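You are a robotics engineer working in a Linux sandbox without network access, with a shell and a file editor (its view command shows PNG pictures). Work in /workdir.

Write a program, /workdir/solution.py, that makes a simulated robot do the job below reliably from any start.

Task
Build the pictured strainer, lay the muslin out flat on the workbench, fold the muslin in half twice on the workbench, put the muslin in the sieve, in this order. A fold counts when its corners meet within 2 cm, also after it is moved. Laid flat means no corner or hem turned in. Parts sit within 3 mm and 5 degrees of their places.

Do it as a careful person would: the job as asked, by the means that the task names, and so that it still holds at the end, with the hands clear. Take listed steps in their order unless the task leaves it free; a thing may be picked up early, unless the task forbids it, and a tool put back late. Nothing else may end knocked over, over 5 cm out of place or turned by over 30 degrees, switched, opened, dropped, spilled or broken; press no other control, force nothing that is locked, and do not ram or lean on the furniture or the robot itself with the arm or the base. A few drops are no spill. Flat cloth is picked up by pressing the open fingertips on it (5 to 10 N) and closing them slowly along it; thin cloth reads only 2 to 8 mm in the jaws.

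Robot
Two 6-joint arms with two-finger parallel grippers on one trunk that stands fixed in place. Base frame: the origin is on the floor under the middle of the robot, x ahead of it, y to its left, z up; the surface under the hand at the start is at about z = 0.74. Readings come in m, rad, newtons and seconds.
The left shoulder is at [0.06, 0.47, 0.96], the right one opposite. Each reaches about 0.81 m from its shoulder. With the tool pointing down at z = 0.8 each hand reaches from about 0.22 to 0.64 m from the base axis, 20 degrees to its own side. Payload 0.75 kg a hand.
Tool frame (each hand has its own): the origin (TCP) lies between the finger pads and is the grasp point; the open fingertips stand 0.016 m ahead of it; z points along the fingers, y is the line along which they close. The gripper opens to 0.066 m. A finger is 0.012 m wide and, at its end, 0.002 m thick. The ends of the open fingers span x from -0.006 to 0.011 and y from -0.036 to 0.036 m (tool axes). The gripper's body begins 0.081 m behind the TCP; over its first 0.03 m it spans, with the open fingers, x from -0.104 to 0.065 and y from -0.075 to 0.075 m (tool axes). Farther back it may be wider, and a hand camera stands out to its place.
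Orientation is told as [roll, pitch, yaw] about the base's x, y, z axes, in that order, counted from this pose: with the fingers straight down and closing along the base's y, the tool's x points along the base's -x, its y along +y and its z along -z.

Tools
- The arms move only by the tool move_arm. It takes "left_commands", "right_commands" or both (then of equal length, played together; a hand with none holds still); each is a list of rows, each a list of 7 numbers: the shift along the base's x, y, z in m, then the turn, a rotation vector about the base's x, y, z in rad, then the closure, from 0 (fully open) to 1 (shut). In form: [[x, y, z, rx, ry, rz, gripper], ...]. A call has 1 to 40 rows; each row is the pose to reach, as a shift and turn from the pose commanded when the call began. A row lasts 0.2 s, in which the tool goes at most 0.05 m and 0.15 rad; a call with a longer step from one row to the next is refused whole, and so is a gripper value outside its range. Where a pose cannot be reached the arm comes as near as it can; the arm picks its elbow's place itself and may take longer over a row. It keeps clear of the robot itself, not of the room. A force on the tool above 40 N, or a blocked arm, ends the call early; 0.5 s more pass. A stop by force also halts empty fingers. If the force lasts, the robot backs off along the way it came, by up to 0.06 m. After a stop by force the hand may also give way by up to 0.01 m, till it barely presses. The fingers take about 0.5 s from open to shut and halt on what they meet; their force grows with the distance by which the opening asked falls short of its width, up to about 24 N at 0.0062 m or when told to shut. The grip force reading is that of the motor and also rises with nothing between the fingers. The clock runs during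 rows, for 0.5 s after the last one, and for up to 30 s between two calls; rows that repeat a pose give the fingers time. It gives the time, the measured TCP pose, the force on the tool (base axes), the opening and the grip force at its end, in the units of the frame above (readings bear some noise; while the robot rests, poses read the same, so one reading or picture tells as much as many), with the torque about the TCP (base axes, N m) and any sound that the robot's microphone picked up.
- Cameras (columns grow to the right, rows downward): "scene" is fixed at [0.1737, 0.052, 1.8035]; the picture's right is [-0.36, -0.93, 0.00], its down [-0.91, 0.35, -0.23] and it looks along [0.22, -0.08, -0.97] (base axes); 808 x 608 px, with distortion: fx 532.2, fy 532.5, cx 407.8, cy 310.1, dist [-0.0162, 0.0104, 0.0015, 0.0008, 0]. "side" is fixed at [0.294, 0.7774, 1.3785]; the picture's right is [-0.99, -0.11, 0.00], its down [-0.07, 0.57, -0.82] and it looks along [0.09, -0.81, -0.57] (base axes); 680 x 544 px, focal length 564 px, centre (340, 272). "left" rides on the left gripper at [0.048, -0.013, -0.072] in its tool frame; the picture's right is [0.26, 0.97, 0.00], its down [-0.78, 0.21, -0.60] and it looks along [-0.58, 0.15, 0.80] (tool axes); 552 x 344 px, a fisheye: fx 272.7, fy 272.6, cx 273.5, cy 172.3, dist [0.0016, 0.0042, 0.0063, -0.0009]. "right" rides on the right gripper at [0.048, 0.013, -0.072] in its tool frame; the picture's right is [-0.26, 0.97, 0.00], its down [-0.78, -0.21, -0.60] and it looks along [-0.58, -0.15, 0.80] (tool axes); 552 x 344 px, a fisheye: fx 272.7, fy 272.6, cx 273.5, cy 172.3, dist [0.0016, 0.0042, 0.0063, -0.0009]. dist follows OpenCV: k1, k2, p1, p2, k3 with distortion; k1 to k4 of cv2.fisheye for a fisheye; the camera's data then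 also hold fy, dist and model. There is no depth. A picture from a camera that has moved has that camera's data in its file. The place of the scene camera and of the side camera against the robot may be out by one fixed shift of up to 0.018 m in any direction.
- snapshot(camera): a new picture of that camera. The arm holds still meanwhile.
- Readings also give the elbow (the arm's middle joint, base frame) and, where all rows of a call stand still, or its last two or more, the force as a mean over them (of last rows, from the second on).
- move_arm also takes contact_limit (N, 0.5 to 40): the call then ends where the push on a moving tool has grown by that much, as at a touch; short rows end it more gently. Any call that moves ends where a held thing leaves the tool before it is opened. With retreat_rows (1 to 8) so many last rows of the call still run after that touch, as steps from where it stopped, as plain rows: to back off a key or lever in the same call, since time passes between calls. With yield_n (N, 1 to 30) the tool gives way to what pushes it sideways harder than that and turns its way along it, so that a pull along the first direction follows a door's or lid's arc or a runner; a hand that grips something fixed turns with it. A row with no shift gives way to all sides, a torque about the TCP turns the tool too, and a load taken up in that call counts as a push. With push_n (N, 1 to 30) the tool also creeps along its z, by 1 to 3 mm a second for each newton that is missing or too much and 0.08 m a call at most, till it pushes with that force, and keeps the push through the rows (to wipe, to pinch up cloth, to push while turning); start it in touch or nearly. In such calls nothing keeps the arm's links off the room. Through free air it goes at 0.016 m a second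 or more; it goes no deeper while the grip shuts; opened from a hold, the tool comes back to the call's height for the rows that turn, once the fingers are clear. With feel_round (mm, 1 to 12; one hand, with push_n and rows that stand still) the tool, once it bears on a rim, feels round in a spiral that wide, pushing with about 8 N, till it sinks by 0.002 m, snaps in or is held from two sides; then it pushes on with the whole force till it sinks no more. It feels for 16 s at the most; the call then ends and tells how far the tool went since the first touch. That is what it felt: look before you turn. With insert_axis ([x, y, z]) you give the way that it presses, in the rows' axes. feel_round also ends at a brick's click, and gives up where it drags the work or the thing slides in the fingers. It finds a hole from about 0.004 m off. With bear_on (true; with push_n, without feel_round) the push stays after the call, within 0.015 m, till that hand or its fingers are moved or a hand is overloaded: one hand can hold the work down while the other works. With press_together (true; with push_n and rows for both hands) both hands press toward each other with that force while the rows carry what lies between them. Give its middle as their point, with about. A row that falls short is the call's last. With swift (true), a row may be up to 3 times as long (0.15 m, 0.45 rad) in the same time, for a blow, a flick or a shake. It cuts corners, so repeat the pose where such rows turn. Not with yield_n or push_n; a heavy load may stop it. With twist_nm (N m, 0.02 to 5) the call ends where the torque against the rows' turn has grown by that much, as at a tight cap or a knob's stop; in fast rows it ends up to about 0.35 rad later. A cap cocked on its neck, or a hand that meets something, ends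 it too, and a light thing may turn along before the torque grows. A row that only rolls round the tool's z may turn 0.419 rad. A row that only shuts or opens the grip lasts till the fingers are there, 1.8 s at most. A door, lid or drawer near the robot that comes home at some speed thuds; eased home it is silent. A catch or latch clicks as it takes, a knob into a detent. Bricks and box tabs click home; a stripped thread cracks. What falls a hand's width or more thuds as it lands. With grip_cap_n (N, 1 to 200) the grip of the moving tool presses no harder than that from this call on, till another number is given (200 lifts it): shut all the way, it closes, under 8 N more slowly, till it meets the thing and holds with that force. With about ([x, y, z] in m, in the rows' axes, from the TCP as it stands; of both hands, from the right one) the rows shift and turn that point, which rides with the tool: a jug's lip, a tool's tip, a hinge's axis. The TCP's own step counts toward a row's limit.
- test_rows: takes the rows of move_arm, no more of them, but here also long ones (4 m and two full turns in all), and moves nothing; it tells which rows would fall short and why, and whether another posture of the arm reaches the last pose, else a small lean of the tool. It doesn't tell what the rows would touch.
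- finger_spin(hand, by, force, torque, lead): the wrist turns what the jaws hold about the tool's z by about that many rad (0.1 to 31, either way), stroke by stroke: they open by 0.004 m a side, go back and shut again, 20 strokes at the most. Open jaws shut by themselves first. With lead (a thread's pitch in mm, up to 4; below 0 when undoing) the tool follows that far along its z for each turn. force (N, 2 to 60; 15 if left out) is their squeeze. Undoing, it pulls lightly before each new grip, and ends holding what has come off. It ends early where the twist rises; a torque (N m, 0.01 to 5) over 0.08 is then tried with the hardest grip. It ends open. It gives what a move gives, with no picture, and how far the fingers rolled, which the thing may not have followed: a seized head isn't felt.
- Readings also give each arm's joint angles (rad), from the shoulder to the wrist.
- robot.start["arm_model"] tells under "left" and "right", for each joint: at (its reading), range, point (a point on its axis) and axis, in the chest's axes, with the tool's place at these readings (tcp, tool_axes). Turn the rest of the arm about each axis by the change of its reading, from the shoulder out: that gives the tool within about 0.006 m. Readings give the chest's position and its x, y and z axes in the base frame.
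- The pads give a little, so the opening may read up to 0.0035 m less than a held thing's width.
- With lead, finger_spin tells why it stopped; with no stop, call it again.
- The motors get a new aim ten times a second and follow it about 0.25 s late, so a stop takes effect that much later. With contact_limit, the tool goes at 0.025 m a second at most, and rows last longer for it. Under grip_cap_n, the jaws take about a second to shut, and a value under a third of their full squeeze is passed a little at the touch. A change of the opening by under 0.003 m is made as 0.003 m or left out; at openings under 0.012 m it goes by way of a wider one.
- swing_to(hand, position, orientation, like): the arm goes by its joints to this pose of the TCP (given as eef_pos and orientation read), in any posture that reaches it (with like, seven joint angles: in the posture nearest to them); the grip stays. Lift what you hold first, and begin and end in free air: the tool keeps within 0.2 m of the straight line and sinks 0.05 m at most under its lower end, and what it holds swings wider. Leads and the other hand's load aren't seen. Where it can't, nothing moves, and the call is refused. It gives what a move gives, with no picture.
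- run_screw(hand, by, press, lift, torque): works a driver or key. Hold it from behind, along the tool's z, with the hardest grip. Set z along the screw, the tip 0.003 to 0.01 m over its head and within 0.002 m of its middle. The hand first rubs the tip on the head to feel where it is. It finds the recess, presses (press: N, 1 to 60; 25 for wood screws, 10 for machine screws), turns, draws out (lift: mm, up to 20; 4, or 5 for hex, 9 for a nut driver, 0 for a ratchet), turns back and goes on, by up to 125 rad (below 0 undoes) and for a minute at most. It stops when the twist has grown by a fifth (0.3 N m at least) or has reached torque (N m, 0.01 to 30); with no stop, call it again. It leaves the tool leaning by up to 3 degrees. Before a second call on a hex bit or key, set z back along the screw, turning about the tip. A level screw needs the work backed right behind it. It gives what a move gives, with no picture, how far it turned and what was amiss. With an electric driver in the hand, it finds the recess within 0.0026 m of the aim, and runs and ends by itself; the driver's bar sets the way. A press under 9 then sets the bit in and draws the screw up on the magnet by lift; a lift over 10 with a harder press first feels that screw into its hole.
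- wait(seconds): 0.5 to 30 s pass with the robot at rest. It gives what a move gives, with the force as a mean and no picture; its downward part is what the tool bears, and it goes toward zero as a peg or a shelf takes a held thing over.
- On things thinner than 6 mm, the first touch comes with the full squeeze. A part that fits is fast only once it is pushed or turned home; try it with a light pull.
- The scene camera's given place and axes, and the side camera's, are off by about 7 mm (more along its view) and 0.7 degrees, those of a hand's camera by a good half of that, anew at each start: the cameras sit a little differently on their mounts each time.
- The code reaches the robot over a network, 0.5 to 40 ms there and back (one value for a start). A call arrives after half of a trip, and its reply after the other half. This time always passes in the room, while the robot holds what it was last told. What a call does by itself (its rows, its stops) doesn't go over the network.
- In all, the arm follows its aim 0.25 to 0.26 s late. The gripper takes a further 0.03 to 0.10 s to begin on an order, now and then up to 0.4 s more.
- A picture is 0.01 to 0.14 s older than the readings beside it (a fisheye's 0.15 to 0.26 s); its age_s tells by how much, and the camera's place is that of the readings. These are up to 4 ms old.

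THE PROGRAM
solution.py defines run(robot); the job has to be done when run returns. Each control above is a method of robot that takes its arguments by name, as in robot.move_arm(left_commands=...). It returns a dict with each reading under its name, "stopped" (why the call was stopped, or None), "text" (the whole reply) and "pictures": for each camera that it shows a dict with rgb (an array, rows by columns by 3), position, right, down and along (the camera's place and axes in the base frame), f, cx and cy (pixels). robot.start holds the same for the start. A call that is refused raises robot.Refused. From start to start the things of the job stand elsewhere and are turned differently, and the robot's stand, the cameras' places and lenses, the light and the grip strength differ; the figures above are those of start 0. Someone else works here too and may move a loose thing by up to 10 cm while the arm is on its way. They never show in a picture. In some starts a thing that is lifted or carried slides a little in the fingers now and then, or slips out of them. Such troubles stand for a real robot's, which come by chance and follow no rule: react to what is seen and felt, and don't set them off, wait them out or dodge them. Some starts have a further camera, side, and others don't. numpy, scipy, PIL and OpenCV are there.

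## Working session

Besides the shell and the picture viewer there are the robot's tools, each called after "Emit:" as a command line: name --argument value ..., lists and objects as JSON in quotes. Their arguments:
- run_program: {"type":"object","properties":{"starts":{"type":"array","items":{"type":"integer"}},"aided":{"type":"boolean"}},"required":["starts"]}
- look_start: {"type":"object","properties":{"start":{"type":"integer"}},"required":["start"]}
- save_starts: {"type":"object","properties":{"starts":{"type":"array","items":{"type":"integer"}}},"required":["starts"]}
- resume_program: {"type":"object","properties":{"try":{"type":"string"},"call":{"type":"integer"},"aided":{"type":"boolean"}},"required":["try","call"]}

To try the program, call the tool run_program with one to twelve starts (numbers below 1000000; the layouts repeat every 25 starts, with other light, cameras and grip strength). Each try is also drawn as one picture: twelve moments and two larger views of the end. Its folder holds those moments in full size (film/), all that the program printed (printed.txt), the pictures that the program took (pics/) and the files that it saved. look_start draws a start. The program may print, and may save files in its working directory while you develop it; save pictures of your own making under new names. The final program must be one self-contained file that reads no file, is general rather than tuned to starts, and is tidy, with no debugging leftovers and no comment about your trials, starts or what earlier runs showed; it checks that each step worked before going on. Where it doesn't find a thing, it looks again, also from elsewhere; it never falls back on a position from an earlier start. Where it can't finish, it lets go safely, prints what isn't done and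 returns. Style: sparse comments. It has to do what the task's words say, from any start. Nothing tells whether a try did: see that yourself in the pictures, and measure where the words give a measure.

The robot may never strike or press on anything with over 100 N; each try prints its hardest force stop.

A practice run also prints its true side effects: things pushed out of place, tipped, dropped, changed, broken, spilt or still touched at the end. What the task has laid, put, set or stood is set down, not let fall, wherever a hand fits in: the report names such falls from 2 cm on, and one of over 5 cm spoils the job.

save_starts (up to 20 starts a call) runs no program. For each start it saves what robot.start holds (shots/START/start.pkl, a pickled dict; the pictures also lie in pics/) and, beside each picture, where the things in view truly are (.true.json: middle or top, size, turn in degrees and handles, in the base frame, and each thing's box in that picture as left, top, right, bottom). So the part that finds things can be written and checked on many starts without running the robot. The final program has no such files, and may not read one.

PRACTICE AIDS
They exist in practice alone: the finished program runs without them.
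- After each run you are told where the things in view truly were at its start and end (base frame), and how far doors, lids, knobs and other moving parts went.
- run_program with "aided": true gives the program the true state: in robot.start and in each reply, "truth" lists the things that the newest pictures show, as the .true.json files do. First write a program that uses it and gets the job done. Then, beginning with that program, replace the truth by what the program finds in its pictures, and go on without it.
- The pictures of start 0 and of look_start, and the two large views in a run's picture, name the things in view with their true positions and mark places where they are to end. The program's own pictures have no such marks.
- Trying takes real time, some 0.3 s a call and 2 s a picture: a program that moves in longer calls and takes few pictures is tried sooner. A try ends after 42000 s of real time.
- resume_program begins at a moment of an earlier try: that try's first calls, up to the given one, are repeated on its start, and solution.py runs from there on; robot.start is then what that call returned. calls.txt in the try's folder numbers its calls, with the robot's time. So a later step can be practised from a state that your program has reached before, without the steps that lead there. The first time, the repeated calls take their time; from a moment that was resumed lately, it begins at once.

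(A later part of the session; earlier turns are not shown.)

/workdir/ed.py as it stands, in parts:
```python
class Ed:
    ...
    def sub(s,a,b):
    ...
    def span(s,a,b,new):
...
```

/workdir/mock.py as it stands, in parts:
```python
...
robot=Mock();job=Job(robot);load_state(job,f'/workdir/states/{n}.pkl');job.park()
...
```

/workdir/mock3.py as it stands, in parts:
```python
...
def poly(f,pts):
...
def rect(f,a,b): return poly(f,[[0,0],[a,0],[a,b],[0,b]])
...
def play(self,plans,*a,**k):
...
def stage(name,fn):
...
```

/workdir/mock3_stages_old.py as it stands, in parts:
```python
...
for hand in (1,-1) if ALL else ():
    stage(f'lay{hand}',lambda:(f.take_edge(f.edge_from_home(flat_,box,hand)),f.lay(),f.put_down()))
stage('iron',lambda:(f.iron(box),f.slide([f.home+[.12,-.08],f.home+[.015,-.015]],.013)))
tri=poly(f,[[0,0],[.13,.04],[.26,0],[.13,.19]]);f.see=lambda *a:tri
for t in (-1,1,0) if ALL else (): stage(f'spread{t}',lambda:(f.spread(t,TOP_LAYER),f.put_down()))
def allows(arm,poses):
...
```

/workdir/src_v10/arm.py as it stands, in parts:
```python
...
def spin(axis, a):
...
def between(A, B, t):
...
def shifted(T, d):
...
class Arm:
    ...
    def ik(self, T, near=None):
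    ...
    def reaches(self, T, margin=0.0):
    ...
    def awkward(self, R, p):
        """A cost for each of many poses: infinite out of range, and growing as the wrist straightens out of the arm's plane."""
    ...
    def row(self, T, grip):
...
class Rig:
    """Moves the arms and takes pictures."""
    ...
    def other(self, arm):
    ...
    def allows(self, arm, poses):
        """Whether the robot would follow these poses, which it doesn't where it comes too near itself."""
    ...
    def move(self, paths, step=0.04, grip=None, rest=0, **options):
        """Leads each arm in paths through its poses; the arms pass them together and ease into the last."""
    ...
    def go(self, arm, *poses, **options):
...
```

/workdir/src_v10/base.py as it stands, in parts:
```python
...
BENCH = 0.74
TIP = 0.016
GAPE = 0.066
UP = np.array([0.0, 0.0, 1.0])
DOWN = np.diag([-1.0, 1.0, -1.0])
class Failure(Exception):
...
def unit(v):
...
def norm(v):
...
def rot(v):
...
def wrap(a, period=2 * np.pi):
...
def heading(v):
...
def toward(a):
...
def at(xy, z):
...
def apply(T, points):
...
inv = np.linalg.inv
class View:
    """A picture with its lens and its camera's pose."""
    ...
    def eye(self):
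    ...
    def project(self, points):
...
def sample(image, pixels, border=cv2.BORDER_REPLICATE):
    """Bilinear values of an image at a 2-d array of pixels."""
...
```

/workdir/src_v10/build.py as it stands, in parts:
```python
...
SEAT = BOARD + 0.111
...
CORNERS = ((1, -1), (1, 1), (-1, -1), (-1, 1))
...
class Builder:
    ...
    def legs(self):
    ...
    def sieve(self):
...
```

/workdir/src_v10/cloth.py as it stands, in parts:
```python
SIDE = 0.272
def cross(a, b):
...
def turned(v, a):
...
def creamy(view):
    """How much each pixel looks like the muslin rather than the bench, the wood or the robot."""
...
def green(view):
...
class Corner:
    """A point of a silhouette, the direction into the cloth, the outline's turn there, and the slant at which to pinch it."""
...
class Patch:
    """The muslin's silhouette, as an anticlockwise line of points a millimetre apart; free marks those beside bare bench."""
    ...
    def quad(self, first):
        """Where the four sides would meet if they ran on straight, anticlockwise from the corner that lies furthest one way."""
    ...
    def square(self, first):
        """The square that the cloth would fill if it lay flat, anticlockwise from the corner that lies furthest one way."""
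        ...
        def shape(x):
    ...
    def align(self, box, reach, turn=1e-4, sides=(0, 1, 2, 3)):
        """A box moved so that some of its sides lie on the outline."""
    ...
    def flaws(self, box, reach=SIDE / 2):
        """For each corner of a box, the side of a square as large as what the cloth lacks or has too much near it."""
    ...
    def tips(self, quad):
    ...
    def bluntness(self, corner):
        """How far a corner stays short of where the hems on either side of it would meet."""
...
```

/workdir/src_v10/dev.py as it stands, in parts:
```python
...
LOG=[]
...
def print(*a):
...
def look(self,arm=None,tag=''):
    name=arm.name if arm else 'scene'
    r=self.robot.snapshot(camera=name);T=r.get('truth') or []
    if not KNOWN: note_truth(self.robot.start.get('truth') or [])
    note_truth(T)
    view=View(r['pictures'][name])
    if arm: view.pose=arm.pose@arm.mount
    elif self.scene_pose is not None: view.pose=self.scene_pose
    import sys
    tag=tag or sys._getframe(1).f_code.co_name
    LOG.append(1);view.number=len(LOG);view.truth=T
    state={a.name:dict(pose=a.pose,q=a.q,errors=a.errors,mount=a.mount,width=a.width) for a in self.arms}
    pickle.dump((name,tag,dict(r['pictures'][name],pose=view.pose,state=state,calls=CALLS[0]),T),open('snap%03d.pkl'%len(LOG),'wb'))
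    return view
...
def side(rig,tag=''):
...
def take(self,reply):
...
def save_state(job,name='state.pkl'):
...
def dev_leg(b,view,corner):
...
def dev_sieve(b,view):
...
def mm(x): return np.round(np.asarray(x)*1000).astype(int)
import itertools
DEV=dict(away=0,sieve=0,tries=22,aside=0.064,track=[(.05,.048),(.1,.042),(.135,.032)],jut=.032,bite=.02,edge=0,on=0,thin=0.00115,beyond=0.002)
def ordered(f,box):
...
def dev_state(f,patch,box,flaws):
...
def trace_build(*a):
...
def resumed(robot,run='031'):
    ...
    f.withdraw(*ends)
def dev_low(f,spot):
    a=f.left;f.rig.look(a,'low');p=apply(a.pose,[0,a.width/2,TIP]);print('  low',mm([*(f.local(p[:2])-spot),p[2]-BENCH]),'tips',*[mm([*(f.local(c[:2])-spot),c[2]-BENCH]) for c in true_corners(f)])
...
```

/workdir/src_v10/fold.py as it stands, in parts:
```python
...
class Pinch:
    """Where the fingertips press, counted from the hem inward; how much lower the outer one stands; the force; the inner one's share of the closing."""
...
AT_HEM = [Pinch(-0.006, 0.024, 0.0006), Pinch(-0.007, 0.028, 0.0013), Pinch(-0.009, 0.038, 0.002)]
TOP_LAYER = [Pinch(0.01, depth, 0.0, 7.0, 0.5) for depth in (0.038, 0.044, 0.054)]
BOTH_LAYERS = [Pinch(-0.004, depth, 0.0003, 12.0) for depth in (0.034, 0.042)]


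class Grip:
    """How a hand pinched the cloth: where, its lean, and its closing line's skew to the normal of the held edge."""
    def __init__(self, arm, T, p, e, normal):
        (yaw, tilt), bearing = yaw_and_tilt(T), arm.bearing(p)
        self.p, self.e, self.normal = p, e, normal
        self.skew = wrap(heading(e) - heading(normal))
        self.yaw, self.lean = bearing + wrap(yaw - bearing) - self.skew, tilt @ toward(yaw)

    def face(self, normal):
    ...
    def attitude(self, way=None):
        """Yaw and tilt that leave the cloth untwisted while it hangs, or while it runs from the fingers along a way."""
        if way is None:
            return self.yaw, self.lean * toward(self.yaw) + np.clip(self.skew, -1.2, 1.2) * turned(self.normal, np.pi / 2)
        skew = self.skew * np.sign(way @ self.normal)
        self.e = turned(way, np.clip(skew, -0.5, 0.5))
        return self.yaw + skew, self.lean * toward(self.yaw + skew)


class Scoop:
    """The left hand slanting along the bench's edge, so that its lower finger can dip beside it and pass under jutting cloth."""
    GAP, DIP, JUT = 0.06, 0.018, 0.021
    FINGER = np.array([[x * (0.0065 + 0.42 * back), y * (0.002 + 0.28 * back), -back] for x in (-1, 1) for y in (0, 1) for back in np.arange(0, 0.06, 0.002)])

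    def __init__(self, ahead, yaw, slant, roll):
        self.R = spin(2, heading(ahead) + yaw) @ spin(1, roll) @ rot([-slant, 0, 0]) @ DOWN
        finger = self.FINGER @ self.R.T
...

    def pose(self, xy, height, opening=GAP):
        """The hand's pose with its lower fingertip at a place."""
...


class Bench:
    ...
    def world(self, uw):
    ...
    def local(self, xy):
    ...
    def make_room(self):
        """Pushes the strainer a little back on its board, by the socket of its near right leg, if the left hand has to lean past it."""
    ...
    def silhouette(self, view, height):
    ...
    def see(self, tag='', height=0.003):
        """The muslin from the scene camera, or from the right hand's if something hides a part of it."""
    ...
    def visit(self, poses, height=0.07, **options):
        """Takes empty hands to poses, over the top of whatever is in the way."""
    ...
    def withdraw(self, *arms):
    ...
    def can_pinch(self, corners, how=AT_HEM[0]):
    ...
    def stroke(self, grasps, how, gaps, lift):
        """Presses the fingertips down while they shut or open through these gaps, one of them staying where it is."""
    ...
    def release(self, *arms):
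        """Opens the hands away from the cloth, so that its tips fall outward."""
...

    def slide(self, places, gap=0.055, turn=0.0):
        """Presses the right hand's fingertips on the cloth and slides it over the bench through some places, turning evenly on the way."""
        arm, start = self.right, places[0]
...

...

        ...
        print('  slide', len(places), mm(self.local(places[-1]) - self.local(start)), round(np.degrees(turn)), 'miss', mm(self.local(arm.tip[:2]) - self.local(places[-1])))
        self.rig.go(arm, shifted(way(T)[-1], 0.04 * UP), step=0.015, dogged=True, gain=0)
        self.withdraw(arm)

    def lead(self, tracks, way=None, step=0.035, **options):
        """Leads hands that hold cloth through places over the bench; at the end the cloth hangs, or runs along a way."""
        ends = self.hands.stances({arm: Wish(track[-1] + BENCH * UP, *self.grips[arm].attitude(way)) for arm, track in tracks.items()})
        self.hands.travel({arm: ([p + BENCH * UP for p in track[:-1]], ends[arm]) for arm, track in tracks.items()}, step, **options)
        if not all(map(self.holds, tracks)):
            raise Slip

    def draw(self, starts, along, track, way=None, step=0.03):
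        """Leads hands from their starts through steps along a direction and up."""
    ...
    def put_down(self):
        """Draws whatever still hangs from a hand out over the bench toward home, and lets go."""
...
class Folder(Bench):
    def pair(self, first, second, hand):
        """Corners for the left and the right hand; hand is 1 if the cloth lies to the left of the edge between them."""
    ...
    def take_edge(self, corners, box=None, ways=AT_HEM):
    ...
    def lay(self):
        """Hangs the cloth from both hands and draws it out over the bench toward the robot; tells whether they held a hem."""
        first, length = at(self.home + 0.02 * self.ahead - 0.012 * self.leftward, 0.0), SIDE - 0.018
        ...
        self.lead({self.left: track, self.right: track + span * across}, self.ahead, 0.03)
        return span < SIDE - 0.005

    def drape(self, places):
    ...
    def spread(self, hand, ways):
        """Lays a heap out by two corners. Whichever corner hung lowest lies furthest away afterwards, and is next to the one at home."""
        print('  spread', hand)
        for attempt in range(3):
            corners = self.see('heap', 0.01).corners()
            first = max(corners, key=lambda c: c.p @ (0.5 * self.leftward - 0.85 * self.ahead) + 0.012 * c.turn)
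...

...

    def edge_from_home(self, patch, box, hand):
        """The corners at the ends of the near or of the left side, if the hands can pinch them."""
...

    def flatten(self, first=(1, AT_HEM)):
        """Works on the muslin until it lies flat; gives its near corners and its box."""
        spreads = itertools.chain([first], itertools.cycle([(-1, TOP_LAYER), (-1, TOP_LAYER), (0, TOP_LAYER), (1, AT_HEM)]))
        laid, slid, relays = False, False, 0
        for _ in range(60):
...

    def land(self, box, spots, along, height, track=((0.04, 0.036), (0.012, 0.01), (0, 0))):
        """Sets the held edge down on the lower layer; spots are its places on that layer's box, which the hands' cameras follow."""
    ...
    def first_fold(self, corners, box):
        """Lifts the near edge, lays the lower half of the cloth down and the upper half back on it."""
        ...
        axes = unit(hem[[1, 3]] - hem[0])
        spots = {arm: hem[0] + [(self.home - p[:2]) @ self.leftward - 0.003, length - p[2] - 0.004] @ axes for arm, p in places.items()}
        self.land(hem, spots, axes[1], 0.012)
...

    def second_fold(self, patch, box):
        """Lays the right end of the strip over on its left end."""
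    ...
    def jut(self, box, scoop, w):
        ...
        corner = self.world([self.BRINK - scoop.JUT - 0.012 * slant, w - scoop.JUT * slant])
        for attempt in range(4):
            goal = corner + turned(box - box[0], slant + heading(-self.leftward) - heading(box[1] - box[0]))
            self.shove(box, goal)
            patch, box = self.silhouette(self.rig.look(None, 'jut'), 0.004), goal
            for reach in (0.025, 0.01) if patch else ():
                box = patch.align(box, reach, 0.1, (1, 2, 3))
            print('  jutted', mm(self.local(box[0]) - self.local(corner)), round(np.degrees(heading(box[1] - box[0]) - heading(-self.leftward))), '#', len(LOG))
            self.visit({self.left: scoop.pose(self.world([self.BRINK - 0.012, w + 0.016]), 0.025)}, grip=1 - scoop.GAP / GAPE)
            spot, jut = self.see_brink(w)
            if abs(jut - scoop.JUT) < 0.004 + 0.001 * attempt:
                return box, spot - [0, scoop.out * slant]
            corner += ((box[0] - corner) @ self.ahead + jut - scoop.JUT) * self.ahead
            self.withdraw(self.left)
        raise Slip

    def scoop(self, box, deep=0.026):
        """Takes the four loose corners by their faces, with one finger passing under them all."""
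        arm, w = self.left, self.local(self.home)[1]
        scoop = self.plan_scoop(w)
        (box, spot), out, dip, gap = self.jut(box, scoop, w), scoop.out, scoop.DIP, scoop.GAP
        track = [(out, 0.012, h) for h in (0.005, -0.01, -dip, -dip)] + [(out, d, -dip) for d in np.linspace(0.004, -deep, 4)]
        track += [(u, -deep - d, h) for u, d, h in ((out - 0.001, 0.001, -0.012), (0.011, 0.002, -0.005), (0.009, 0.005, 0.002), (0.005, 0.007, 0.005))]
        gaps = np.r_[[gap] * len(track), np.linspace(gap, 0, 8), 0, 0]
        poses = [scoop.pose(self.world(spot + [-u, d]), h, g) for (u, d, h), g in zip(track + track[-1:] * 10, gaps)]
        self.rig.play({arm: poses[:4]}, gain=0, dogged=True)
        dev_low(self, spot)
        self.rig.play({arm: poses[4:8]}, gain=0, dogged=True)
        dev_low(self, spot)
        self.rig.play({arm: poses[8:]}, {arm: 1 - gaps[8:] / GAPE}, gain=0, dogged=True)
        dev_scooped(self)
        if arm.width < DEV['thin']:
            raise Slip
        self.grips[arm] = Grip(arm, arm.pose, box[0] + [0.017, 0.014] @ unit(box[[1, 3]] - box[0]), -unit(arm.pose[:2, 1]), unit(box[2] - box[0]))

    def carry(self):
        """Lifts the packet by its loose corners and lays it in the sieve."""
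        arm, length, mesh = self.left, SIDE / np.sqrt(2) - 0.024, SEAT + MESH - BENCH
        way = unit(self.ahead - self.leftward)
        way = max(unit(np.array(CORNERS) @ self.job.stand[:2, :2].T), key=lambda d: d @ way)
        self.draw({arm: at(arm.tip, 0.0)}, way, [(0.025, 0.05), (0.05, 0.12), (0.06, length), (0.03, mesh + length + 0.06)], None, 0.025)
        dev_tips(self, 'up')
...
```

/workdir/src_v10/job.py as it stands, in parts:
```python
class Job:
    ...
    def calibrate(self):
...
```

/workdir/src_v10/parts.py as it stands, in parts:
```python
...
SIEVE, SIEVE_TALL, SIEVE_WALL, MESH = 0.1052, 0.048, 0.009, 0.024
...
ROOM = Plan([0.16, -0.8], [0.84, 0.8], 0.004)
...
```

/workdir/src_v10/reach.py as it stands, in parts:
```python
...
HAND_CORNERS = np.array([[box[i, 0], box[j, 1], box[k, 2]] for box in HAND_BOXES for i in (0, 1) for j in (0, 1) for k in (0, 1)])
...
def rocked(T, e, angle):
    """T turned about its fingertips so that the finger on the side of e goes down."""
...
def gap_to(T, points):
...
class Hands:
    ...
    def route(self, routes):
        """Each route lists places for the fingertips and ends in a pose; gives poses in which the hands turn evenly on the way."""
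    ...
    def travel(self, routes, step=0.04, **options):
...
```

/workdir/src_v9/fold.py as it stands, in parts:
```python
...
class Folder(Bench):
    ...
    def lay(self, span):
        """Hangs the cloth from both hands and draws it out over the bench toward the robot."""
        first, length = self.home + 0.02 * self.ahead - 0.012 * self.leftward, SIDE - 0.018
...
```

View /workdir/v/a.png

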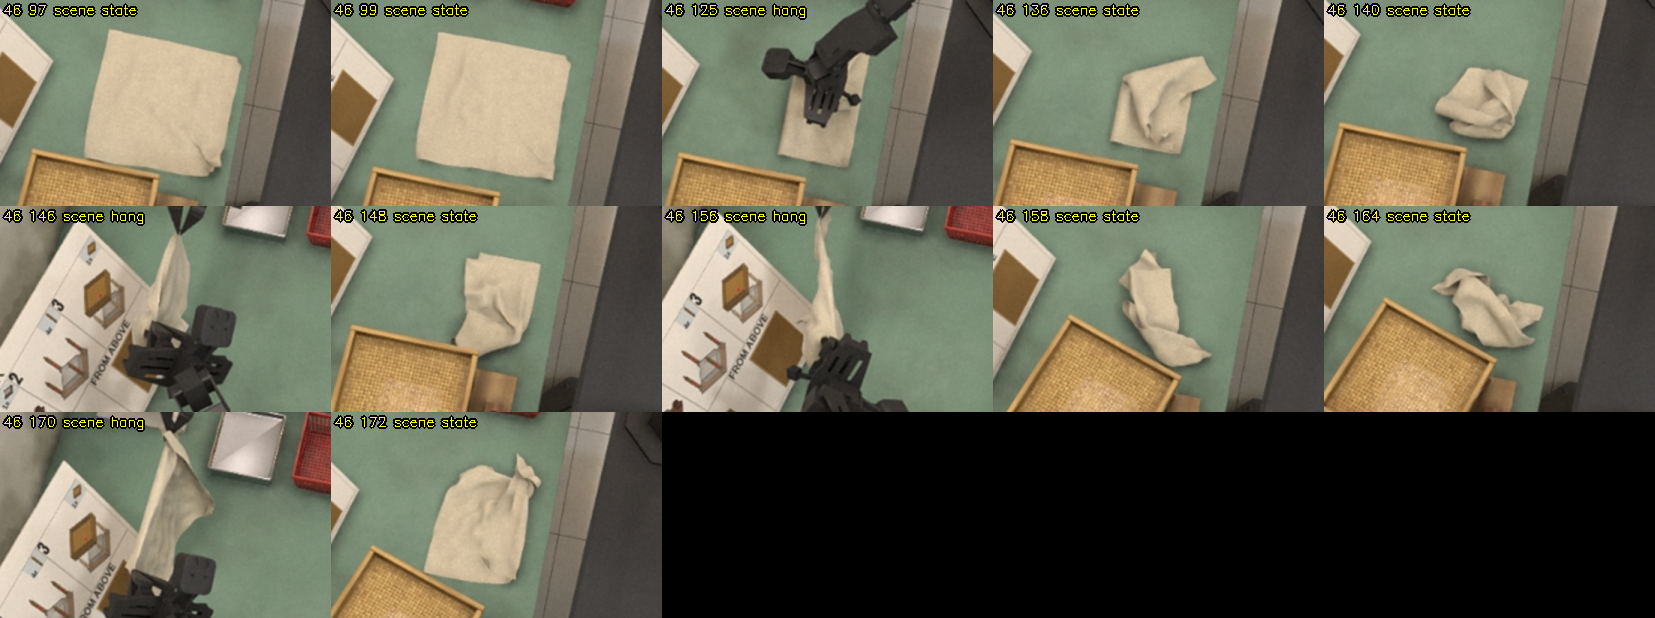

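```bash
cd /workdir; cat > e4.py <<'E'
from ed import *
with Ed('fold.py') as e:
    e.sub("for depth in (0.034, 0.042)]\n", "for depth in (0.034, 0.042)]\nWIPES = [Pinch(depth - 0.064, depth, -0.004, 5.0) for depth in (0.08, 0.058)]\n")
    e.sub("""        self.yaw, self.lean = bearing + wrap(yaw - bearing) - self.skew, tilt @ toward(yaw)
""","""        self.yaw, self.lean, self.rock = bearing + wrap(yaw - bearing) - self.skew, tilt @ toward(yaw), tilt @ toward(yaw + np.pi / 2)
""")
    e.sub("return self.yaw + skew, self.lean * toward(self.yaw + skew)","return self.yaw + skew, turned(np.array([self.lean, self.rock]), self.yaw + skew)")
    e.span("    GAP, DIP, JUT = ","    def pose(self, xy, height, opening=GAP)",'''    JUT, BITE, DROOP, STACK = 0.023, 0.02, 0.009, 0.019
    FINGER = np.array([[x * (0.0065 + 0.42 * back), y * (0.002 + 0.28 * back), -back] for x in (-1, 1) for y in (0, 1) for back in np.arange(0, 0.06, 0.002)])

    def __init__(self, ahead, yaw, slant, roll):
        R = spin(2, yaw) @ spin(1, roll) @ rot([-slant, 0, 0]) @ DOWN
        finger, slope = self.FINGER @ R.T, abs(R[1, 1] / R[2, 1])
        self.R, self.dip = spin(2, heading(ahead)) @ R, min(GAPE * abs(R[2, 1]) - self.STACK, self.DROOP + slope * self.BITE)
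        self.out, self.under = finger[finger[:, 2] < self.dip, 0].max() + 0.002, (self.dip - self.DROOP) / slope
        self.cost = max(self.out, 0.009) - 0.7 * self.under + 0.01 * (roll + abs(yaw - 0.55) - slant)
        self.angles = np.round([yaw, slant, roll], 2)

''')
    e.sub("opening=GAP)","opening=GAPE)")
    e.sub("def slide(self, places, gap=0.055, turn=0.0):","def slide(self, places, gap=0.064, turn=0.0):")
    e.sub("""step=0.015, dogged=True, gain=0)
        self.withdraw(arm)
""","""step=0.015, dogged=True, gain=0)
""")
    e.sub("""        self.hands.travel({arm: ([p + BENCH * UP for p in track[:-1]], ends[arm]) for arm, track in tracks.items()}, step, **options)
        if not all(map(self.holds, tracks)):
""","""        paths = self.hands.route({arm: ([p + BENCH * UP for p in track[:-1]], ends[arm]) for arm, track in tracks.items()})
        strainer = self.strainer()
        room = min(gap_to(between(A, B, t), strainer) for arm, path in paths.items() for A, B in zip([arm.pose, *path], path) for t in (0.33, 0.67, 1))
        if room < 0:
            print('  ROOM', mm(room))
        if room < -0.008 or self.rig.move(paths, step, **options)['stopped'] or not all(map(self.holds, tracks)):
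""")
    e.span("        for attempt in range(3):\n            corners = self.see('heap'","    def edge_from_home",'''        for attempt in range(4):
            patch = self.see('heap', 0.01)
            corners = patch.corners()
            first = max(corners, key=lambda c: c.p @ (0.5 * self.leftward - 0.85 * self.ahead) + 0.012 * c.turn)
            seconds = sorted(corners, key=lambda c: c.p @ (self.leftward if hand > 0 else -self.ahead) - 0.004 * c.turn)
            if not hand:
                self.take({self.right: seconds[0]}, ways)
                self.rig.go(self.right, shifted(self.right.pose, 0.06 * UP))
                break
            for second in seconds[:3 if attempt > 1 and norm(first.p - self.home) < 0.035 else 1]:
                if self.can_pinch(self.pair(first, second, hand), ways[0]):
                    self.take_edge(self.pair(first, second, hand), None, ways)
                    return self.lay()
            shift = self.home - first.p + 0.02 * first.inward
            shift -= max(self.local(patch.rim + shift)[:, 1].max() + 0.004 - self.EDGE, 0) * self.leftward
            if not attempt and norm(shift) > 0.03:
                start = patch.middle + (0.1 * patch.area / SIDE ** 2 - 0.01) * unit(shift)
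                self.slide([start, start + shift], 0.045)
            else:
                self.slide([first.p + 0.022 * first.inward, self.home + 0.012 * (self.ahead - self.leftward)], 0.013)
            self.withdraw(self.right)

    def way_home(self, box):
        shift = self.home - box[0]
        u, w = self.local(box + shift).T
        return shift + np.clip(self.NEAR + 0.024 - u.min(), 0.008, 0.06) * self.ahead - np.clip(w.max() + 0.008 - self.EDGE, 0, 0.04) * self.leftward

    def bring_home(self, box):
        shift = self.way_home(box)
        start = box.mean(0) + 0.085 * unit(shift)
        self.slide([start, start + shift + 0.003 * unit(shift)])

    def iron(self, patch, box, depth):
        """Lets so much of the cloth hang over the bench's edge and draws it home by its far hem; that undoes tucks and pleats."""
        normal = unit((box[2:] - box[:2]).mean(0))
        hem, shift = patch.tip(box[2:].mean(0), -normal).p, self.way_home(box)
        (u, w), aside = self.local(hem), shift @ self.leftward * self.leftward
        first = aside + min(self.BRINK + SIDE - 0.045 - u, 0) * self.ahead
        if norm(first) > 0.02:
            self.slide([patch.middle + 0.03 * unit(first), patch.middle + 0.03 * unit(first) + first])
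        start = hem - 0.035 * normal + first * (norm(first) > 0.02)
        end = hem - 0.035 * normal + aside + (box[2:].mean(0) - hem + shift) @ self.ahead * self.ahead
        out = self.world([min(self.BRINK + SIDE - 0.035 - depth, self.local(start)[0]), self.local(end)[1]])
        self.slide([start, out, out, end])

''')
    e.span("        laid, slid, relays = False, False, 0","    def land(self",'''        irons, slides, relays = 2, 0, 0
        for _ in range(60):
            patch = self.see('state')
            box, share = patch.square(self.leftward - self.ahead), patch.area / SIDE ** 2
            faults = np.maximum(patch.flaws(box) - 0.005, [patch.bluntness(tip) for tip in patch.tips(box)])
            dev_state(self, patch, box, faults)
            near, left = (share > 0.62 and self.edge_from_home(patch, box, hand) for hand in (1, -1))
            smooth = share > 0.9 and faults.max() < min(0.01 + 0.002 * relays, 0.018)
            if near and smooth:
                return near, box
            edge = relays % 5 < 4 and (relays % 2 and near or left or near)
            try:
                if share > 0.55 and irons < 2 and faults[:2].max() > 0.007 + 0.012 * irons:
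                    irons += 1
                    self.iron(patch, box, min(0.04 + 1.3 * faults[:2].max(), 0.125))
                elif share > 0.62 and slides < 2 and not (near and (smooth or left)):
                    slides += 1 + bool(edge and not smooth)
                    self.bring_home(box)
                else:
                    irons, slides, relays = 0, 0, relays + (share > 0.62)
                    if edge:
                        print('  relay', 'A' if edge is near else 'B')
                        self.take_edge(edge)
                        self.lay()
                    else:
                        self.spread(*((1, AT_HEM) if share > 0.62 else next(spreads)))
            except Slip:
                print('  SLIP')
            self.put_down()
        raise Failure('the muslin does not lie flat')

''')
    e.sub('''toward the robot; tells whether they held a hem."""''','''toward the robot."""''')
    e.sub("        return span < SIDE - 0.005\n","")
    e.sub("@ self.leftward - 0.003, length - p[2] - 0.004]","@ self.leftward + 0.001, length - p[2] - 0.01]")
    e.span("    def second_fold(self, patch, box):",None,'''    def second_fold(self):
        """Lays the right end of the strip over on its left end; gives the place of the lower corners."""
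        arm = self.right
        for ways in (BOTH_LAYERS, BOTH_LAYERS[1:], BOTH_LAYERS[1:]):
            patch, box = self.folded(SIDE)
            along, normal = unit(box[1] - box[0]), turned(unit(box[2] - box[1]), np.pi / 2)
            self.take({arm: patch.tip(box[1] + DEV['aside'] * unit(box[2] - box[1]), normal)}, ways, box)
            p = self.grips[arm].p
            self.draw({arm: at(p, 0.0)}, -along, DEV['track'], along, 0.015)
            view = self.rig.look(None, 'half')
            end = view.project(at(box[1] + np.mgrid[0.01:0.04:0.002, 0.005:0.08:0.002].T @ unit(box[[0, 2]] - box[1]), BENCH + 0.002))
            print('  left behind', round(sample(creamy(view), end).mean(), 2), round(sample(green(view), end).mean(), 2))
            if sample(creamy(view) - green(view), end).mean() < 0.1:
                break
            self.draw({arm: at(p, 0.0)}, -along, [(0.1, 0.042), (0.05, 0.048), (0, 0.012)], along, 0.015)
            self.put_down()
        else:
            raise Slip
        spot = ((box[1] - p) @ along + DEV['short2']) * along + cross(along, p - box[1]) * unit(box[3] - box[0])
        seen, stub = self.silhouette(view, 0.003), box[[0, 0, 3, 3]] + [[0], [0.1], [0.1], [0]] * along
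        stub = seen.align(stub, 0.025, 0.04, (2, 3, 0)) if seen else stub
        print('  stub', mm(self.local(stub[0]) - self.local(box[0])))
        self.land(stub, {arm: stub[0] + spot}, along, 0.02, ((0.04, 0.016), (0.012, 0.014), (0, 0.012), (0, 0)))
        dev_tips(self, 'held2')
        self.release(arm)
        self.rig.look(arm, 'released')
        dev_tips(self, 'raw2')
        self.wipe(Corner(stub[0] + 0.008 * unit(stub[3] - stub[0]), turned(along, 0.45)))
        self.withdraw(arm)
        return stub[0]

    def wipe(self, corner):
        """Pins the cloth with one finger and strokes it toward a corner with the other."""
        for how in WIPES * self.can_pinch({self.right: corner}, WIPES[-1]):
            grasps = self.grasps({self.right: corner}, how)
            self.visit({arm: shifted(T, 0.045 * UP) for arm, (T, e) in grasps.items()}, grip=0.8)
            self.stroke(grasps, how, np.linspace(0.013, how.gap, 7), 0.045)
            self.rig.look(self.right, 'wiped')
            dev_tips(self, 'wiped')

    def plan_scoop(self, w):
        """The best way to scoop under a hem that crosses the bench's edge at w."""
        arm, angles = self.left, np.mgrid[-0.2:0.71:0.05, 0.5:1.01:0.1, 0:0.51:0.035].reshape(3, -1).T
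        for scoop in sorted((Scoop(self.ahead, *a) for a in angles), key=lambda scoop: scoop.cost):
            outer, inner, last = self.world([[self.BRINK - scoop.out - 0.003, w + d] for d in (0.016, -0.026)] + [[self.BRINK, w - 0.03]])
            poses = [scoop.pose(outer, 0.02), scoop.pose(outer, -scoop.dip), scoop.pose(inner, -scoop.dip), scoop.pose(last, 0.004, 0)]
            body = np.vstack([apply(T, HAND_CORNERS[16:]) for T in poses])
            if (body[:, 0].min() > 0.145 and np.all((body[:, 2] > BENCH + 0.011) | (self.local(body)[:, 0] < self.BRINK - 0.008))
                    and all(arm.reaches(T, 0.01) and np.isfinite(arm.awkward(T[None, :3, :3], T[None, :3, 3])) and gap_to(T, self.hands.obstacles) > 0.002 for T in poses)
                    and self.rig.allows(arm, [shifted(poses[0], 0.2 * UP), *poses[1:]])):
                print('  stance', scoop.angles, mm([scoop.out, scoop.dip, scoop.under]))
                return scoop
        raise Failure('there is no room to pick the folded muslin up')

    def see_brink(self, w):
        """Where the left hand's camera has a hem that crosses the bench's edge near w."""
        view = self.rig.look(self.left, 'brink')
        eye, (u, v) = at(self.local(view.eye), view.eye[2] - BENCH), np.mgrid[-0.045:0.025:0.0005, 0.03:-0.06:-0.0005]
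        pixels = view.project(at(self.world(np.stack([self.BRINK + u, w + v], -1)), BENCH + 0.001))
        cloth, bare = (sample(np.float32(layer), pixels) for layer in (creamy(view), green(view)))
        hem = np.argmax(np.cumsum(0.5 - cloth[88:108].mean(0)))
        beside = bare[:, max(hem - 30, 0):max(hem - 6, 1)] > 0.5
        if not 8 < hem < 130 or beside.mean() < 0.1:
            raise Slip
        under = self.BRINK + u[np.argmax(np.cumsum(0.5 - beside.mean(1))), 0]
        brink = eye[0] + (under - eye[0]) * (1 + self.THICK / eye[2])
        print('  brink', mm([brink - self.BRINK, v[0, hem]]), '#', view.number)
        return np.array([brink, w + v[0, hem]])

    def jut(self, box, tip, goal):
        """Slides the packet till its loose corners jut over the bench's edge, pressing so far off its middle that they come to lead."""
        share = (tip - box[0]) @ inv(box[[1, 3]] - box[0])
        for _ in range(4):
            along, normal = unit(box[[1, 3]] - box[0])
            lever = (0.27 * norm(box[2] - box[0])) ** 2 / min((goal - tip) @ normal, -0.005)
            aside = np.clip(lever * wrap(DEV['slant'] + heading(-self.leftward) - heading(along)), -0.03, 0.03)
            start = box[:2].mean(0) + 0.05 * normal + aside * along
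            end = goal + turned(start - tip, aside / lever)
            self.slide([start, end], 0.045, aside / lever + 1e-6)
            self.withdraw(self.right)
            patch, box = self.silhouette(self.rig.look(None, 'jut'), 0.005), end + turned(box - start, aside / lever)
            for reach in (0.025, 0.01) if patch else ():
                box = patch.align(box, reach, 0.1, (1, 2, 3))
            tip = box[0] + share @ (box[[1, 3]] - box[0])
            dev_jut(self, tip, goal, box)
            if np.all(np.abs(self.local(tip) - self.local(goal)) < [0.004, 0.01]):
                return box, tip
        raise Slip

    def scoop(self, tip):
        """Takes the four loose corners by their faces, with one finger passing under them all."""
        arm, w = self.left, min(self.local(self.home)[1], self.EDGE - 0.03)
        scoop, (patch, box) = self.plan_scoop(w), self.folded(SIDE / 2)
        box, tip = self.jut(patch.align(box, 0.01, 0.1, (1, 2, 3)), tip, self.world([self.BRINK - DEV['jut'], w]))
        self.visit({arm: scoop.pose(self.world([self.BRINK - 0.012, w + 0.016]), 0.025)}, grip=0.0)
        spot, out, dip, under = self.see_brink(w), scoop.out, scoop.dip, scoop.under
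        track = [(out, -0.012, h, GAPE) for h in (0.005, -0.01, -dip, -dip)] + [(out, d, -dip, GAPE) for d in np.linspace(-0.003, under, 3)]
        track += [(out, under, h, GAPE - 0.9 * (h + dip)) for h in np.linspace(-dip, 0.002, 5)]
        track += [(out + t * (0.002 - out), under + t * (scoop.BITE + 0.003 - under), 0.003, 0.034) for t in (0.5, 1)]
        track += [(*track[-1][:2], 0.005, gap) for gap in (0.027, 0.02, 0.013, 0.006, 0, 0, 0)]
        poses = [scoop.pose(self.world(spot - [u, d]), h, gap) for u, d, h, gap in track]
        self.rig.play({arm: poses[:4]}, gain=0, dogged=True)
        dev_low(self, spot)
        self.rig.play({arm: poses[4:7]}, gain=0, dogged=True)
        dev_low(self, spot)
        self.rig.play({arm: poses[7:14]}, {arm: [1 - row[3] / GAPE for row in track[7:14]]}, gain=0, dogged=True)
        dev_low(self, spot)
        self.rig.play({arm: poses[14:]}, {arm: [1 - row[3] / GAPE for row in track[14:]]}, gain=0, dogged=True)
        dev_scooped(self)
        if arm.width < DEV['thin']:
            raise Slip
        self.grips[arm] = Grip(arm, arm.pose, arm.tip[:2], -unit(arm.pose[:2, 1]), unit(box[2] - box[0]))

    def carry(self):
        """Lifts the packet by its loose corners and lays it in the sieve, with the hand slanting as it did when it took them."""
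        arm, length, mesh = self.left, SIDE / np.sqrt(2) - 0.028, SEAT + MESH - BENCH
        way = unit(self.ahead - self.leftward)
        way = max(unit(np.array(CORNERS) @ self.job.stand[:2, :2].T), key=lambda d: d @ way)
        self.draw({arm: at(arm.tip, 0.0)}, way, [(0.025, 0.05), (0.05, 0.12), (0.06, length), (0.03, mesh + length + 0.06)], None, 0.025)
        dev_tips(self, 'up')
        self.grips[arm].face(way)
        end = at(self.job.stand[:2, 3] - (length / 2 - 0.026) * way - 0.006 * turned(way, np.pi / 2) - 0.01 * self.leftward, mesh)
        self.draw({arm: end}, way, [(length + 0.012, length + 0.06), (length + 0.012, length + 0.02)])
        side(self.rig, 'hang')
        self.draw({arm: end}, way, [(length + 0.008, length), (length - 0.02, length - 0.012), (0.35 * length, 0.5 * length), (0.008, 0.035)], way, 0.02)
        e, down = at(-unit(arm.pose[:2, 1]), 0.0), end + (BENCH + 0.01) * UP - arm.tip
        T = shifted(rocked(arm.pose, e, np.arcsin(-arm.pose[2, 1]) - DEV['rock']), down)
        self.rig.go(arm, T, step=0.012)
        self.rig.look(arm, 'laid')
        dev_tips(self, 'down')
        track = np.array([(0, 0), (0, 0), (10, 2), (22, 8), (32, 18), (36, 50)]) / 1000
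        self.rig.play({arm: [shifted(T, h * UP - d * e - 0.01 * T[:3, 1]) for d, h in track]}, {arm: [1 - 0.02 / GAPE] * len(track)}, gain=0, dogged=True)
''')
with Ed('dev.py') as e:
    e.sub("jut=.032,","jut=.023,slant=.12,short2=.003,rock=.6,")
    e.span("def dev_low(f,spot):",None,'''def layers(f):
    c=true_corners(f);a,b=DEV.get('low',(0,1));d=(b-a)%4;return c[[a,(a-d)%4,(b+d)%4,b]]
def dev_low(f,spot):
    a=f.left;f.rig.look(a,'low');p=apply(a.pose,[0,a.width/2,TIP]);print('  low',mm([*(f.local(p[:2])-spot),p[2]-BENCH]),'tips',*[mm([*(f.local(c[:2])-spot),c[2]-BENCH]) for c in layers(f)])
def dev_scooped(f):
    a=f.left;f.rig.look(a,'pinched')
    print('  scooped',round(a.width*1000,1),*[mm((p-a.tip)@a.pose[:3,:3]) for p in layers(f)],'#',len(LOG))
def dev_jut(f,tip,goal,box):
    print('  jutted',mm(f.local(tip)-f.local(goal)),'true',mm(f.local(layers(f)[0,:2])-f.local(goal)),round(np.degrees(heading(box[1]-box[0])-heading(-f.leftward))),'#',len(LOG))
def endgame(f):
    tip=f.second_fold();dev_tips(f,'fold2');print('  tip',mm(f.local(tip)-f.local(layers(f)[0,:2])))
    f.scoop(tip);f.carry();f.rig.look(f.left,'inspect3');f.withdraw();dev_tips(f,'end')
    trace_build('  end', dev_sieve(None, f.rig.look()), [dev_leg(None, None, c)[1:] for c in CORNERS])
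def from_strip(robot,run):
    f=resumed(robot,run);c=true_corners(f);o=np.argsort(-c[:,1]);a=min(o[:2],key=lambda k:c[k,2]);DEV['low']=[a,[k for k in o[2:] if (k-a)%2][0]]
    dev_tips(f,'fold1');return f
def failed(e):
    import traceback;print('FAIL',repr(e),[(x.name,x.lineno) for x in traceback.extract_tb(e.__traceback__)])
''')
E
python3 e4.py; cat > src/exp29.py <<'E'

def run(robot):
    try:
        if robot.start['clock']>100: f=from_strip(robot,'058')
        else:
            job=Job(robot);rig=job.rig
            job.calibrate();save_state(job)
            b=Builder(job);b.legs();b.sieve()
            save_state(job,'built.pkl');print('built',round(rig.clock))
            f=Folder(job);print('home',mm(f.local(f.home)));DEV['limit']=rig.clock+230
            f.make_room();f.withdraw()
            f.first_fold(*f.flatten())
        endgame(f)
    except Exception as e: failed(e)
E
./mk.sh src/dev.py src/exp29.py
cat > mock3_stages.py <<'E'
true_corners=lambda f:np.zeros((4,3));side=lambda *a:0
ALL=os.environ.get('ALL')
for hand in (1,-1) if ALL else ():
    stage(f'lay{hand}',lambda:(f.take_edge(f.edge_from_home(flat_,box,hand)),f.lay(),f.put_down()))
stage('iron',lambda:(f.iron(flat_,box,.12),f.bring_home(box+[.03,-.03]),f.bring_home(box+[-.03,0]),f.slide([f.home+[.12,-.08],f.home+[.015,-.015]],.013),f.withdraw()))
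tri=poly(f,[[0,0],[.13,.04],[.26,0],[.13,.19]]);f.see=lambda *a:tri
for t in (-1,1,0) if ALL else (): stage(f'spread{t}',lambda:(f.spread(t,TOP_LAYER),f.put_down()))
job.rig.allows=lambda *a:True;f.see_brink=lambda w:np.array([f.BRINK,w]);print=lambda *a:P(*a,end='') if a[0].strip() in('stance','ROOM') else 0
Patch.align=lambda s,b,*a:b;flat_.flaws=lambda *a:np.zeros(4);first=f.leftward-f.ahead
if ALL: stage('f1',lambda:f.first_fold(f.edge_from_home(flat_,box,1),box))
def folded(w):
    p=rect(f,w,SIDE/2);return p,p.quad(first)
f.folded=folded;V=View(robot.start['pictures']['scene']);Rig.look=lambda *a,**k:V;creamy=lambda v:np.zeros(v.rgb.shape[:2],np.float32)
stage('f2',f.second_fold)
dev_tips=lambda f,t:P(' rock',round(np.arcsin(-f.left.pose[2,1]),2),np.round(f.left.q[3:],1),end='') if t=='down' else 0
stage('carry',lambda:(f.scoop(f.home),f.carry(),f.withdraw()))
E
(ALL=1 timeout 500 python3 mock3.py 0 9 22 > /tmp/a.txt 2>&1 & ALL=1 timeout 500 python3 mock3.py 2 5 18 > /tmp/b.txt 2>&1; wait); cat /tmp/a.txt /tmp/b.txt | cut -c1-300
```

```text
0 [-208 -166] room  stance [0.35 0.6  0.07] [14 18  7] rock 0.59 [-0.6  0.8 -0.5] t13
9 [-212 -142] room  stance [0.55 0.5  0.25] [12 12  2] rock 0.61 [-0.7  0.9 -0.7]
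  carry: scoop lstand(-1,4,7) t15
22 [-212 -154] roomTraceback (most recent call last):
  File "/workdir/mock3.py", line 47, in <module>
    exec(open('/workdir/mock3_stages.py').read())
    ~~~~^^^^^^^^^^^^^^^^^^^^^^^^^^^^^^^^^^^^^^^^^
  File "<string>", line 4, in <module>
  File "/workdir/mock3.py", line 34, in stage
    try: fn();r=''
         ~~^^
  File "<string>", line 4, in <lambda>
  File "<string>", line 2046, in take_edge
  File "<string>", line 1971, in take
  File "<string>", line 1939, in can_pinch
  File "<string>", line 1930, in grasps
AttributeError: 'NoneType' object has no attribute 'items'
2 [-216 -238]  stance [0.45 0.5  0.25] [13 12  2] rock 0.6 [-0.7  1.1 -0.2] t14
5 [-192 -182]  stance [0.65 0.5  0.14] [ 9 12  2] rock 0.59 [-0.7  0.7 -0.4] t15
18 [-188 -182] room  stance [0.55 0.5  0.18] [11 12  2] rock 0.6 [-0.7  0.8 -0.5] t14
```

```bash
cd /workdir; sed -i "s/^for hand in (1,-1) if ALL else ():/for hand in [h for h in (1,-1) if ALL and (f.edge_from_home(flat_,box,h) or P(' noedge',h,end=''))]:/" mock3_stages.py; cp mock3_stages.py mock3_main.py; cat > mock3_stages.py <<'E'
arm=f.left;w=min(f.local(f.home)[1],f.EDGE-.03);P(' edge',mm(f.world([f.BRINK,w])),round(np.degrees(heading(f.ahead))))
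for s in (.6,.7,.8,.9):
    best={}
    for yaw in np.arange(-.2,.81,.05):
        for roll in np.arange(-.1,.51,.035):
            sc=Scoop(f.ahead,yaw,s,roll)
            outer, inner, last = f.world([[f.BRINK - sc.out - 0.003, w + d] for d in (0.016, -0.026)] + [[f.BRINK, w - 0.03]])
            poses = [sc.pose(outer, 0.02), sc.pose(outer, -sc.dip), sc.pose(inner, -sc.dip), sc.pose(last, 0.004, 0)]
            body = np.vstack([apply(T, HAND_CORNERS[16:]) for T in poses])
            tests=dict(plate=lambda:np.maximum(body[:,0]-.145,body[:,2]-.89).min()>0,plate2=lambda:body[:, 0].min() > 0.145,bench=lambda:np.all((body[:, 2] > BENCH + 0.011) | (f.local(body)[:, 0] < f.BRINK - 0.008)),
              obs=lambda:all(gap_to(T, f.hands.obstacles) > 0.002 for T in poses),reach=lambda:all(arm.reaches(T,.01) for T in poses),awk=lambda:all(np.isfinite(arm.awkward(T[None, :3, :3], T[None, :3, 3])) for T in poses))
            for k,t in tests.items():
                if not t(): break
                if k not in best or sc.cost<best[k].cost: best[k]=sc;sc.q=arm.ik(poses[2])
    P('  ',s,*[f'{k} {b.angles[0]},{b.angles[2]} o{mm(b.out)} b{mm(b.under)};' for k,b in best.items()],np.round(best['plate'].q,1) if best else '')
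E
(python3 mock3.py 0 9 22 > /tmp/a.txt 2>&1 & python3 mock3.py 2 5 18 > /tmp/b.txt 2>&1; wait); cat /tmp/a.txt /tmp/b.txt | cut -c1-300; cp mock3_main.py mock3_stages.py; cat runs/049_start9/log.txt | cut -c1-260 | head -30
```

```text
0 [-208 -166] room edge [ 242 -138] 1
   0.6 plate 0.5,0.08 o11 b7; plate2 0.55,0.22 o13 b7; bench 0.55,0.22 o13 b7; obs 0.55,0.22 o13 b7; reach 0.55,0.22 o13 b7; awk 0.25,0.15 o17 b6; [-1.3  1.1  1.   0.2  0.5 -2. ]
   0.7 plate 0.55,0.22 o13 b15; plate2 0.55,0.32 o15 b14; bench 0.55,0.32 o15 b14; obs 0.4,0.18 o17 b13; reach 0.25,0.29 o26 b11; awk 0.2,0.32 o31 b11; [-1.3  1.   1.2  0.1  0.3 -2.1]
   0.8 plate 0.55,0.36 o15 b20; plate2 0.55,0.43 o18 b20; [-1.3  1.   1.3 -1.5  0.  -0.5]
   0.9 plate 0.5,0.5 o19 b20; plate2 0.5,0.5 o19 b20; [-1.3  1.   1.4  0.6 -0.3 -2.6]
 t1
9 [-212 -142] room edge [ 224 -159] -5
   0.6 plate 0.55,0.29 o14 b7; plate2 0.55,0.29 o14 b7; bench 0.55,0.29 o14 b7; obs 0.55,0.29 o14 b7; reach 0.55,0.29 o14 b7; awk 0.45,0.29 o16 b6; [-1.3  1.1  0.9 -0.3  0.5 -1.6]
   0.7 plate 0.55,0.43 o18 b12; plate2 0.55,0.43 o18 b12; [-1.3  1.1  1.1 -0.8  0.3 -1.2]
   0.8 plate -0.1,0.5 o52 b12; plate2 -0.1,0.5 o52 b12; [-1.2  1.3  0.7 -1.1  0.9 -0.6]
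   0.9 plate -0.1,0.5 o51 b18; plate2 -0.1,0.5 o51 b18; [-1.2  1.2  0.9 -1.3  0.8 -0.4]
 t0
22 [-212 -154] room edge [ 249 -101] -6
   0.6 plate 0.55,-0.03 o8 b7; plate2 0.55,0.11 o11 b8; bench 0.55,0.11 o11 b8; obs 0.55,0.11 o11 b8; reach 0.55,0.11 o11 b8; awk 0.3,-0.06 o12 b6; [-1.3  1.   1.2  0.3  0.4 -2. ]
   0.7 plate 0.55,0.01 o8 b14; plate2 0.55,0.15 o11 b15; bench 0.55,0.15 o11 b15; obs 0.55,0.15 o11 b15; reach 0.3,-0.06 o13 b12; awk 0.25,0.25 o25 b12; [-1.3  0.9  1.3  0.5  0.2 -2.3]
   0.8 plate 0.6,0.15 o8 b20; plate2 0.55,0.22 o12 b20; bench 0.55,0.22 o12 b20; obs 0.55,0.22 o12 b20; [-1.3  0.9  1.4  1.9  0.1  2.6]
   0.9 plate 0.5,0.22 o12 b20; plate2 0.5,0.22 o12 b20; bench 0.5,0.22 o12 b20; obs 0.5,0.22 o12 b20; [-1.2  0.9  1.5  0.4 -0.2 -2.1]
 t1
2 [-216 -238] edge [292   3] -3
   0.6 plate 0.55,-0.1 o8 b7; plate2 0.55,-0.1 o8 b7; bench 0.55,-0.1 o8 b7; obs 0.55,-0.1 o8 b7; reach 0.55,0.04 o10 b8; awk 0.55,0.43 o17 b5; [-1.2  0.7  1.7  0.8  0.2 -2.4]
   0.7 plate 0.55,-0.1 o8 b13; plate2 0.55,-0.1 o8 b13; bench 0.55,-0.1 o8 b13; obs 0.55,-0.1 o8 b13; reach 0.55,0.04 o9 b15; awk 0.35,0.32 o22 b12; [-1.2  0.7  1.8  1.8  0.2  2.9]
   0.8 plate 0.5,-0.1 o8 b20; plate2 0.5,-0.1 o8 b20; bench 0.5,-0.1 o8 b20; obs 0.5,-0.1 o8 b20; reach 0.55,0.04 o8 b20; awk -0.15,-0.06 o37 b20; [-1.2  0.7  1.8 -0.5 -0.3 -1.1]
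   0.9 plate 0.5,-0.06 o8 b20; plate2 0.5,-0.06 o8 b20; bench 0.5,-0.06 o8 b20; obs 0.5,-0.06 o8 b20; reach 0.45,-0.06 o8 b20; [-1.2  0.7  1.9 -0.2 -0.4 -1.4]
 t1
5 [-192 -182] edge [253  -7] -1
   0.6 plate 0.55,-0.06 o8 b7; plate2 0.55,0.15 o11 b8; bench 0.55,0.15 o11 b8; obs 0.55,0.15 o11 b8; reach 0.4,0.04 o12 b7; awk 0.4,0.39 o19 b5; [-1.3  0.7  1.7  0.9  0.2 -2.6]
   0.7 plate 0.55,0.01 o8 b14; plate2 0.65,0.32 o11 b16; bench 0.65,0.32 o11 b16; obs 0.65,0.32 o11 b16; reach 0.4,0.32 o21 b12; awk 0.25,0.32 o28 b11; [-1.3  0.7  1.8  1.9  0.2  2.6]
   0.8 plate 0.6,0.15 o8 b20; plate2 0.55,0.29 o13 b20; bench 0.55,0.29 o13 b20; obs 0.55,0.29 o13 b20; [-1.2  0.7  1.9 -0.3 -0.3 -1.6]
   0.9 plate 0.55,0.39 o14 b20; plate2 0.55,0.39 o14 b20; bench 0.4,0.22 o16 b20; [-1.1  0.7  2.   0.3 -0.5 -2.2]
 t1
18 [-188 -182] room edge [ 239 -121] 2
   0.6 plate 0.5,0.11 o12 b7; plate2 0.55,0.25 o13 b7; bench 0.55,0.25 o13 b7; obs 0.55,0.25 o13 b7; reach 0.3,0.08 o15 b7; awk 0.2,0.22 o21 b6; [-1.3  1.   1.1  0.2  0.4 -2. ]
   0.7 plate 0.5,0.25 o15 b14; plate2 0.55,0.36 o16 b13; bench 0.5,0.32 o17 b13; obs 0.4,0.22 o18 b13; reach 0.25,0.32 o28 b11; awk -0.0,0.18 o34 b11; [-1.3  1.   1.3 -0.1  0.2 -1.8]
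   0.8 plate 0.55,0.5 o20 b20; plate2 0.55,0.5 o20 b20; [-1.2  0.9  1.4  0.8 -0.2 -2.9]
   0.9 plate 0.45,0.5 o22 b20; plate2 0.45,0.5 o22 b20; [-1.2  1.   1.5  0.6 -0.3 -2.6]
 t0
left 0.15 left hand would fall short: row 10, 11, 12, 13, 14, 15, 16, 17, 18, 19, 20, 21, 22, 23, 24, 25, 26, 27, 28, 29, 30, 31 (row 10: the arm would meet the robot's body; short by 0.006 m and 0.0 rad; no clear posture reaches the last pose from here)
left 0.05 left hand would fall short: row 10, 11, 12, 13, 14, 15, 16, 17, 18, 19, 20, 21, 22, 23, 24, 25, 26, 27, 28, 29, 30, 31 (row 10: the arm would meet the robot's body; short by 0.006 m and 0.0 rad; no clear posture reaches the last p
left -0.05 left hand would fall short: row 10, 11, 12, 13, 14, 15, 16, 17, 18, 19, 20, 21, 22, 23, 24, 25, 26, 27, 28, 29, 30, 31 (row 10: the arm would meet the robot's body; short by 0.006 m and 0.0 rad; no clear posture reaches the last p
left -0.1 left hand would fall short: row 10, 11, 12, 13, 14, 15, 16, 17, 18, 19, 20, 21, 22, 23, 24, 25, 26, 27, 28, 29, 30, 31 (row 10: the arm would meet the robot's body; short by 0.006 m and 0.0 rad; no clear posture reaches the last p
left -0.15 left hand would fall short: row 10, 11, 12, 13, 14, 15, 16, 17, 18, 19, 20, 21, 22, 23, 24, 25, 26, 27, 28, 29, 30, 31 (row 10: the arm would meet the robot's body; short by 0.006 m and 0.0 rad; no clear posture reaches the last p
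left -0.2 left hand would fall short: row 10, 11, 12, 13, 14, 15, 16, 17, 18, 19, 20, 21, 22, 23, 24, 25, 26, 27, 28, 29, 30, 31 (row 10: the arm would meet the robot's body; short by 0.006 m and 0.0 rad; no clear posture reaches the last p
right -0.15 right hand would fall short: row 10, 11, 12, 13, 14, 15, 16, 17, 18, 19, 20, 21, 22, 23, 24, 25, 26, 27, 28, 29, 30, 31 (row 10: the arm would meet the robot's body; short by 0.006 m and 0.0 rad; no clear posture reaches the last 
right -0.25 right hand would fall short: row 10, 11, 12, 13, 14, 15, 16, 17, 18, 19, 20, 21, 22, 23, 24, 25, 26, 27, 28, 29, 30, 31 (row 10: the arm would meet the robot's body; short by 0.006 m and 0.0 rad; no clear posture reaches the last 
right -0.35 right hand would fall short: row 10, 11, 12, 13, 14, 15, 16, 17, 18, 19, 20, 21, 22, 23, 24, 25, 26, 27, 28, 29, 30, 31 (row 10: the arm would meet the robot's body; short by 0.006 m and 0.0 rad; no clear posture reaches the last 
right -0.45 right hand would fall short: row 10, 11, 12, 13, 14, 15, 16, 17, 18, 19, 20, 21, 22, 23, 24, 25, 26, 27, 28, 29, 30, 31 (row 10: the arm would meet the robot's body; short by 0.006 m and 0.0 rad; no clear posture reaches the last 
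   SHORT 40.6 _run_code<_run_module_as_mai left row 11: joint 6 at its end (1 
   SHORT 41.3 _run_code<_run_module_as_mai left row 1: joint 6 at its end (1 i
   SHORT 42.1 _run_code<_run_module_as_mai left row 1: joint 6 at its end (1 i
   SHORT 42.8 _run_code<_run_module_as_mai left row 1: joint 6 at its end (1 i
   SHORT 43.5 _run_code<_run_module_as_mai left row 1: joint 6 at its end (1 i
   SHORT 44.2 _run_code<_run_module_as_mai left row 1: joint 6 at its end (1 i
   SHORT 44.9 _run_code<_run_module_as_mai left row 1: joint 6 at its end (1 i
   SHORT 45.8 _run_code<_run_module_as_mai left row 1: joint 6 at its end (1 i
   SHORT 46.6 _run_code<_run_module_as_mai left row 1: joint 6 at its end (1 i
```

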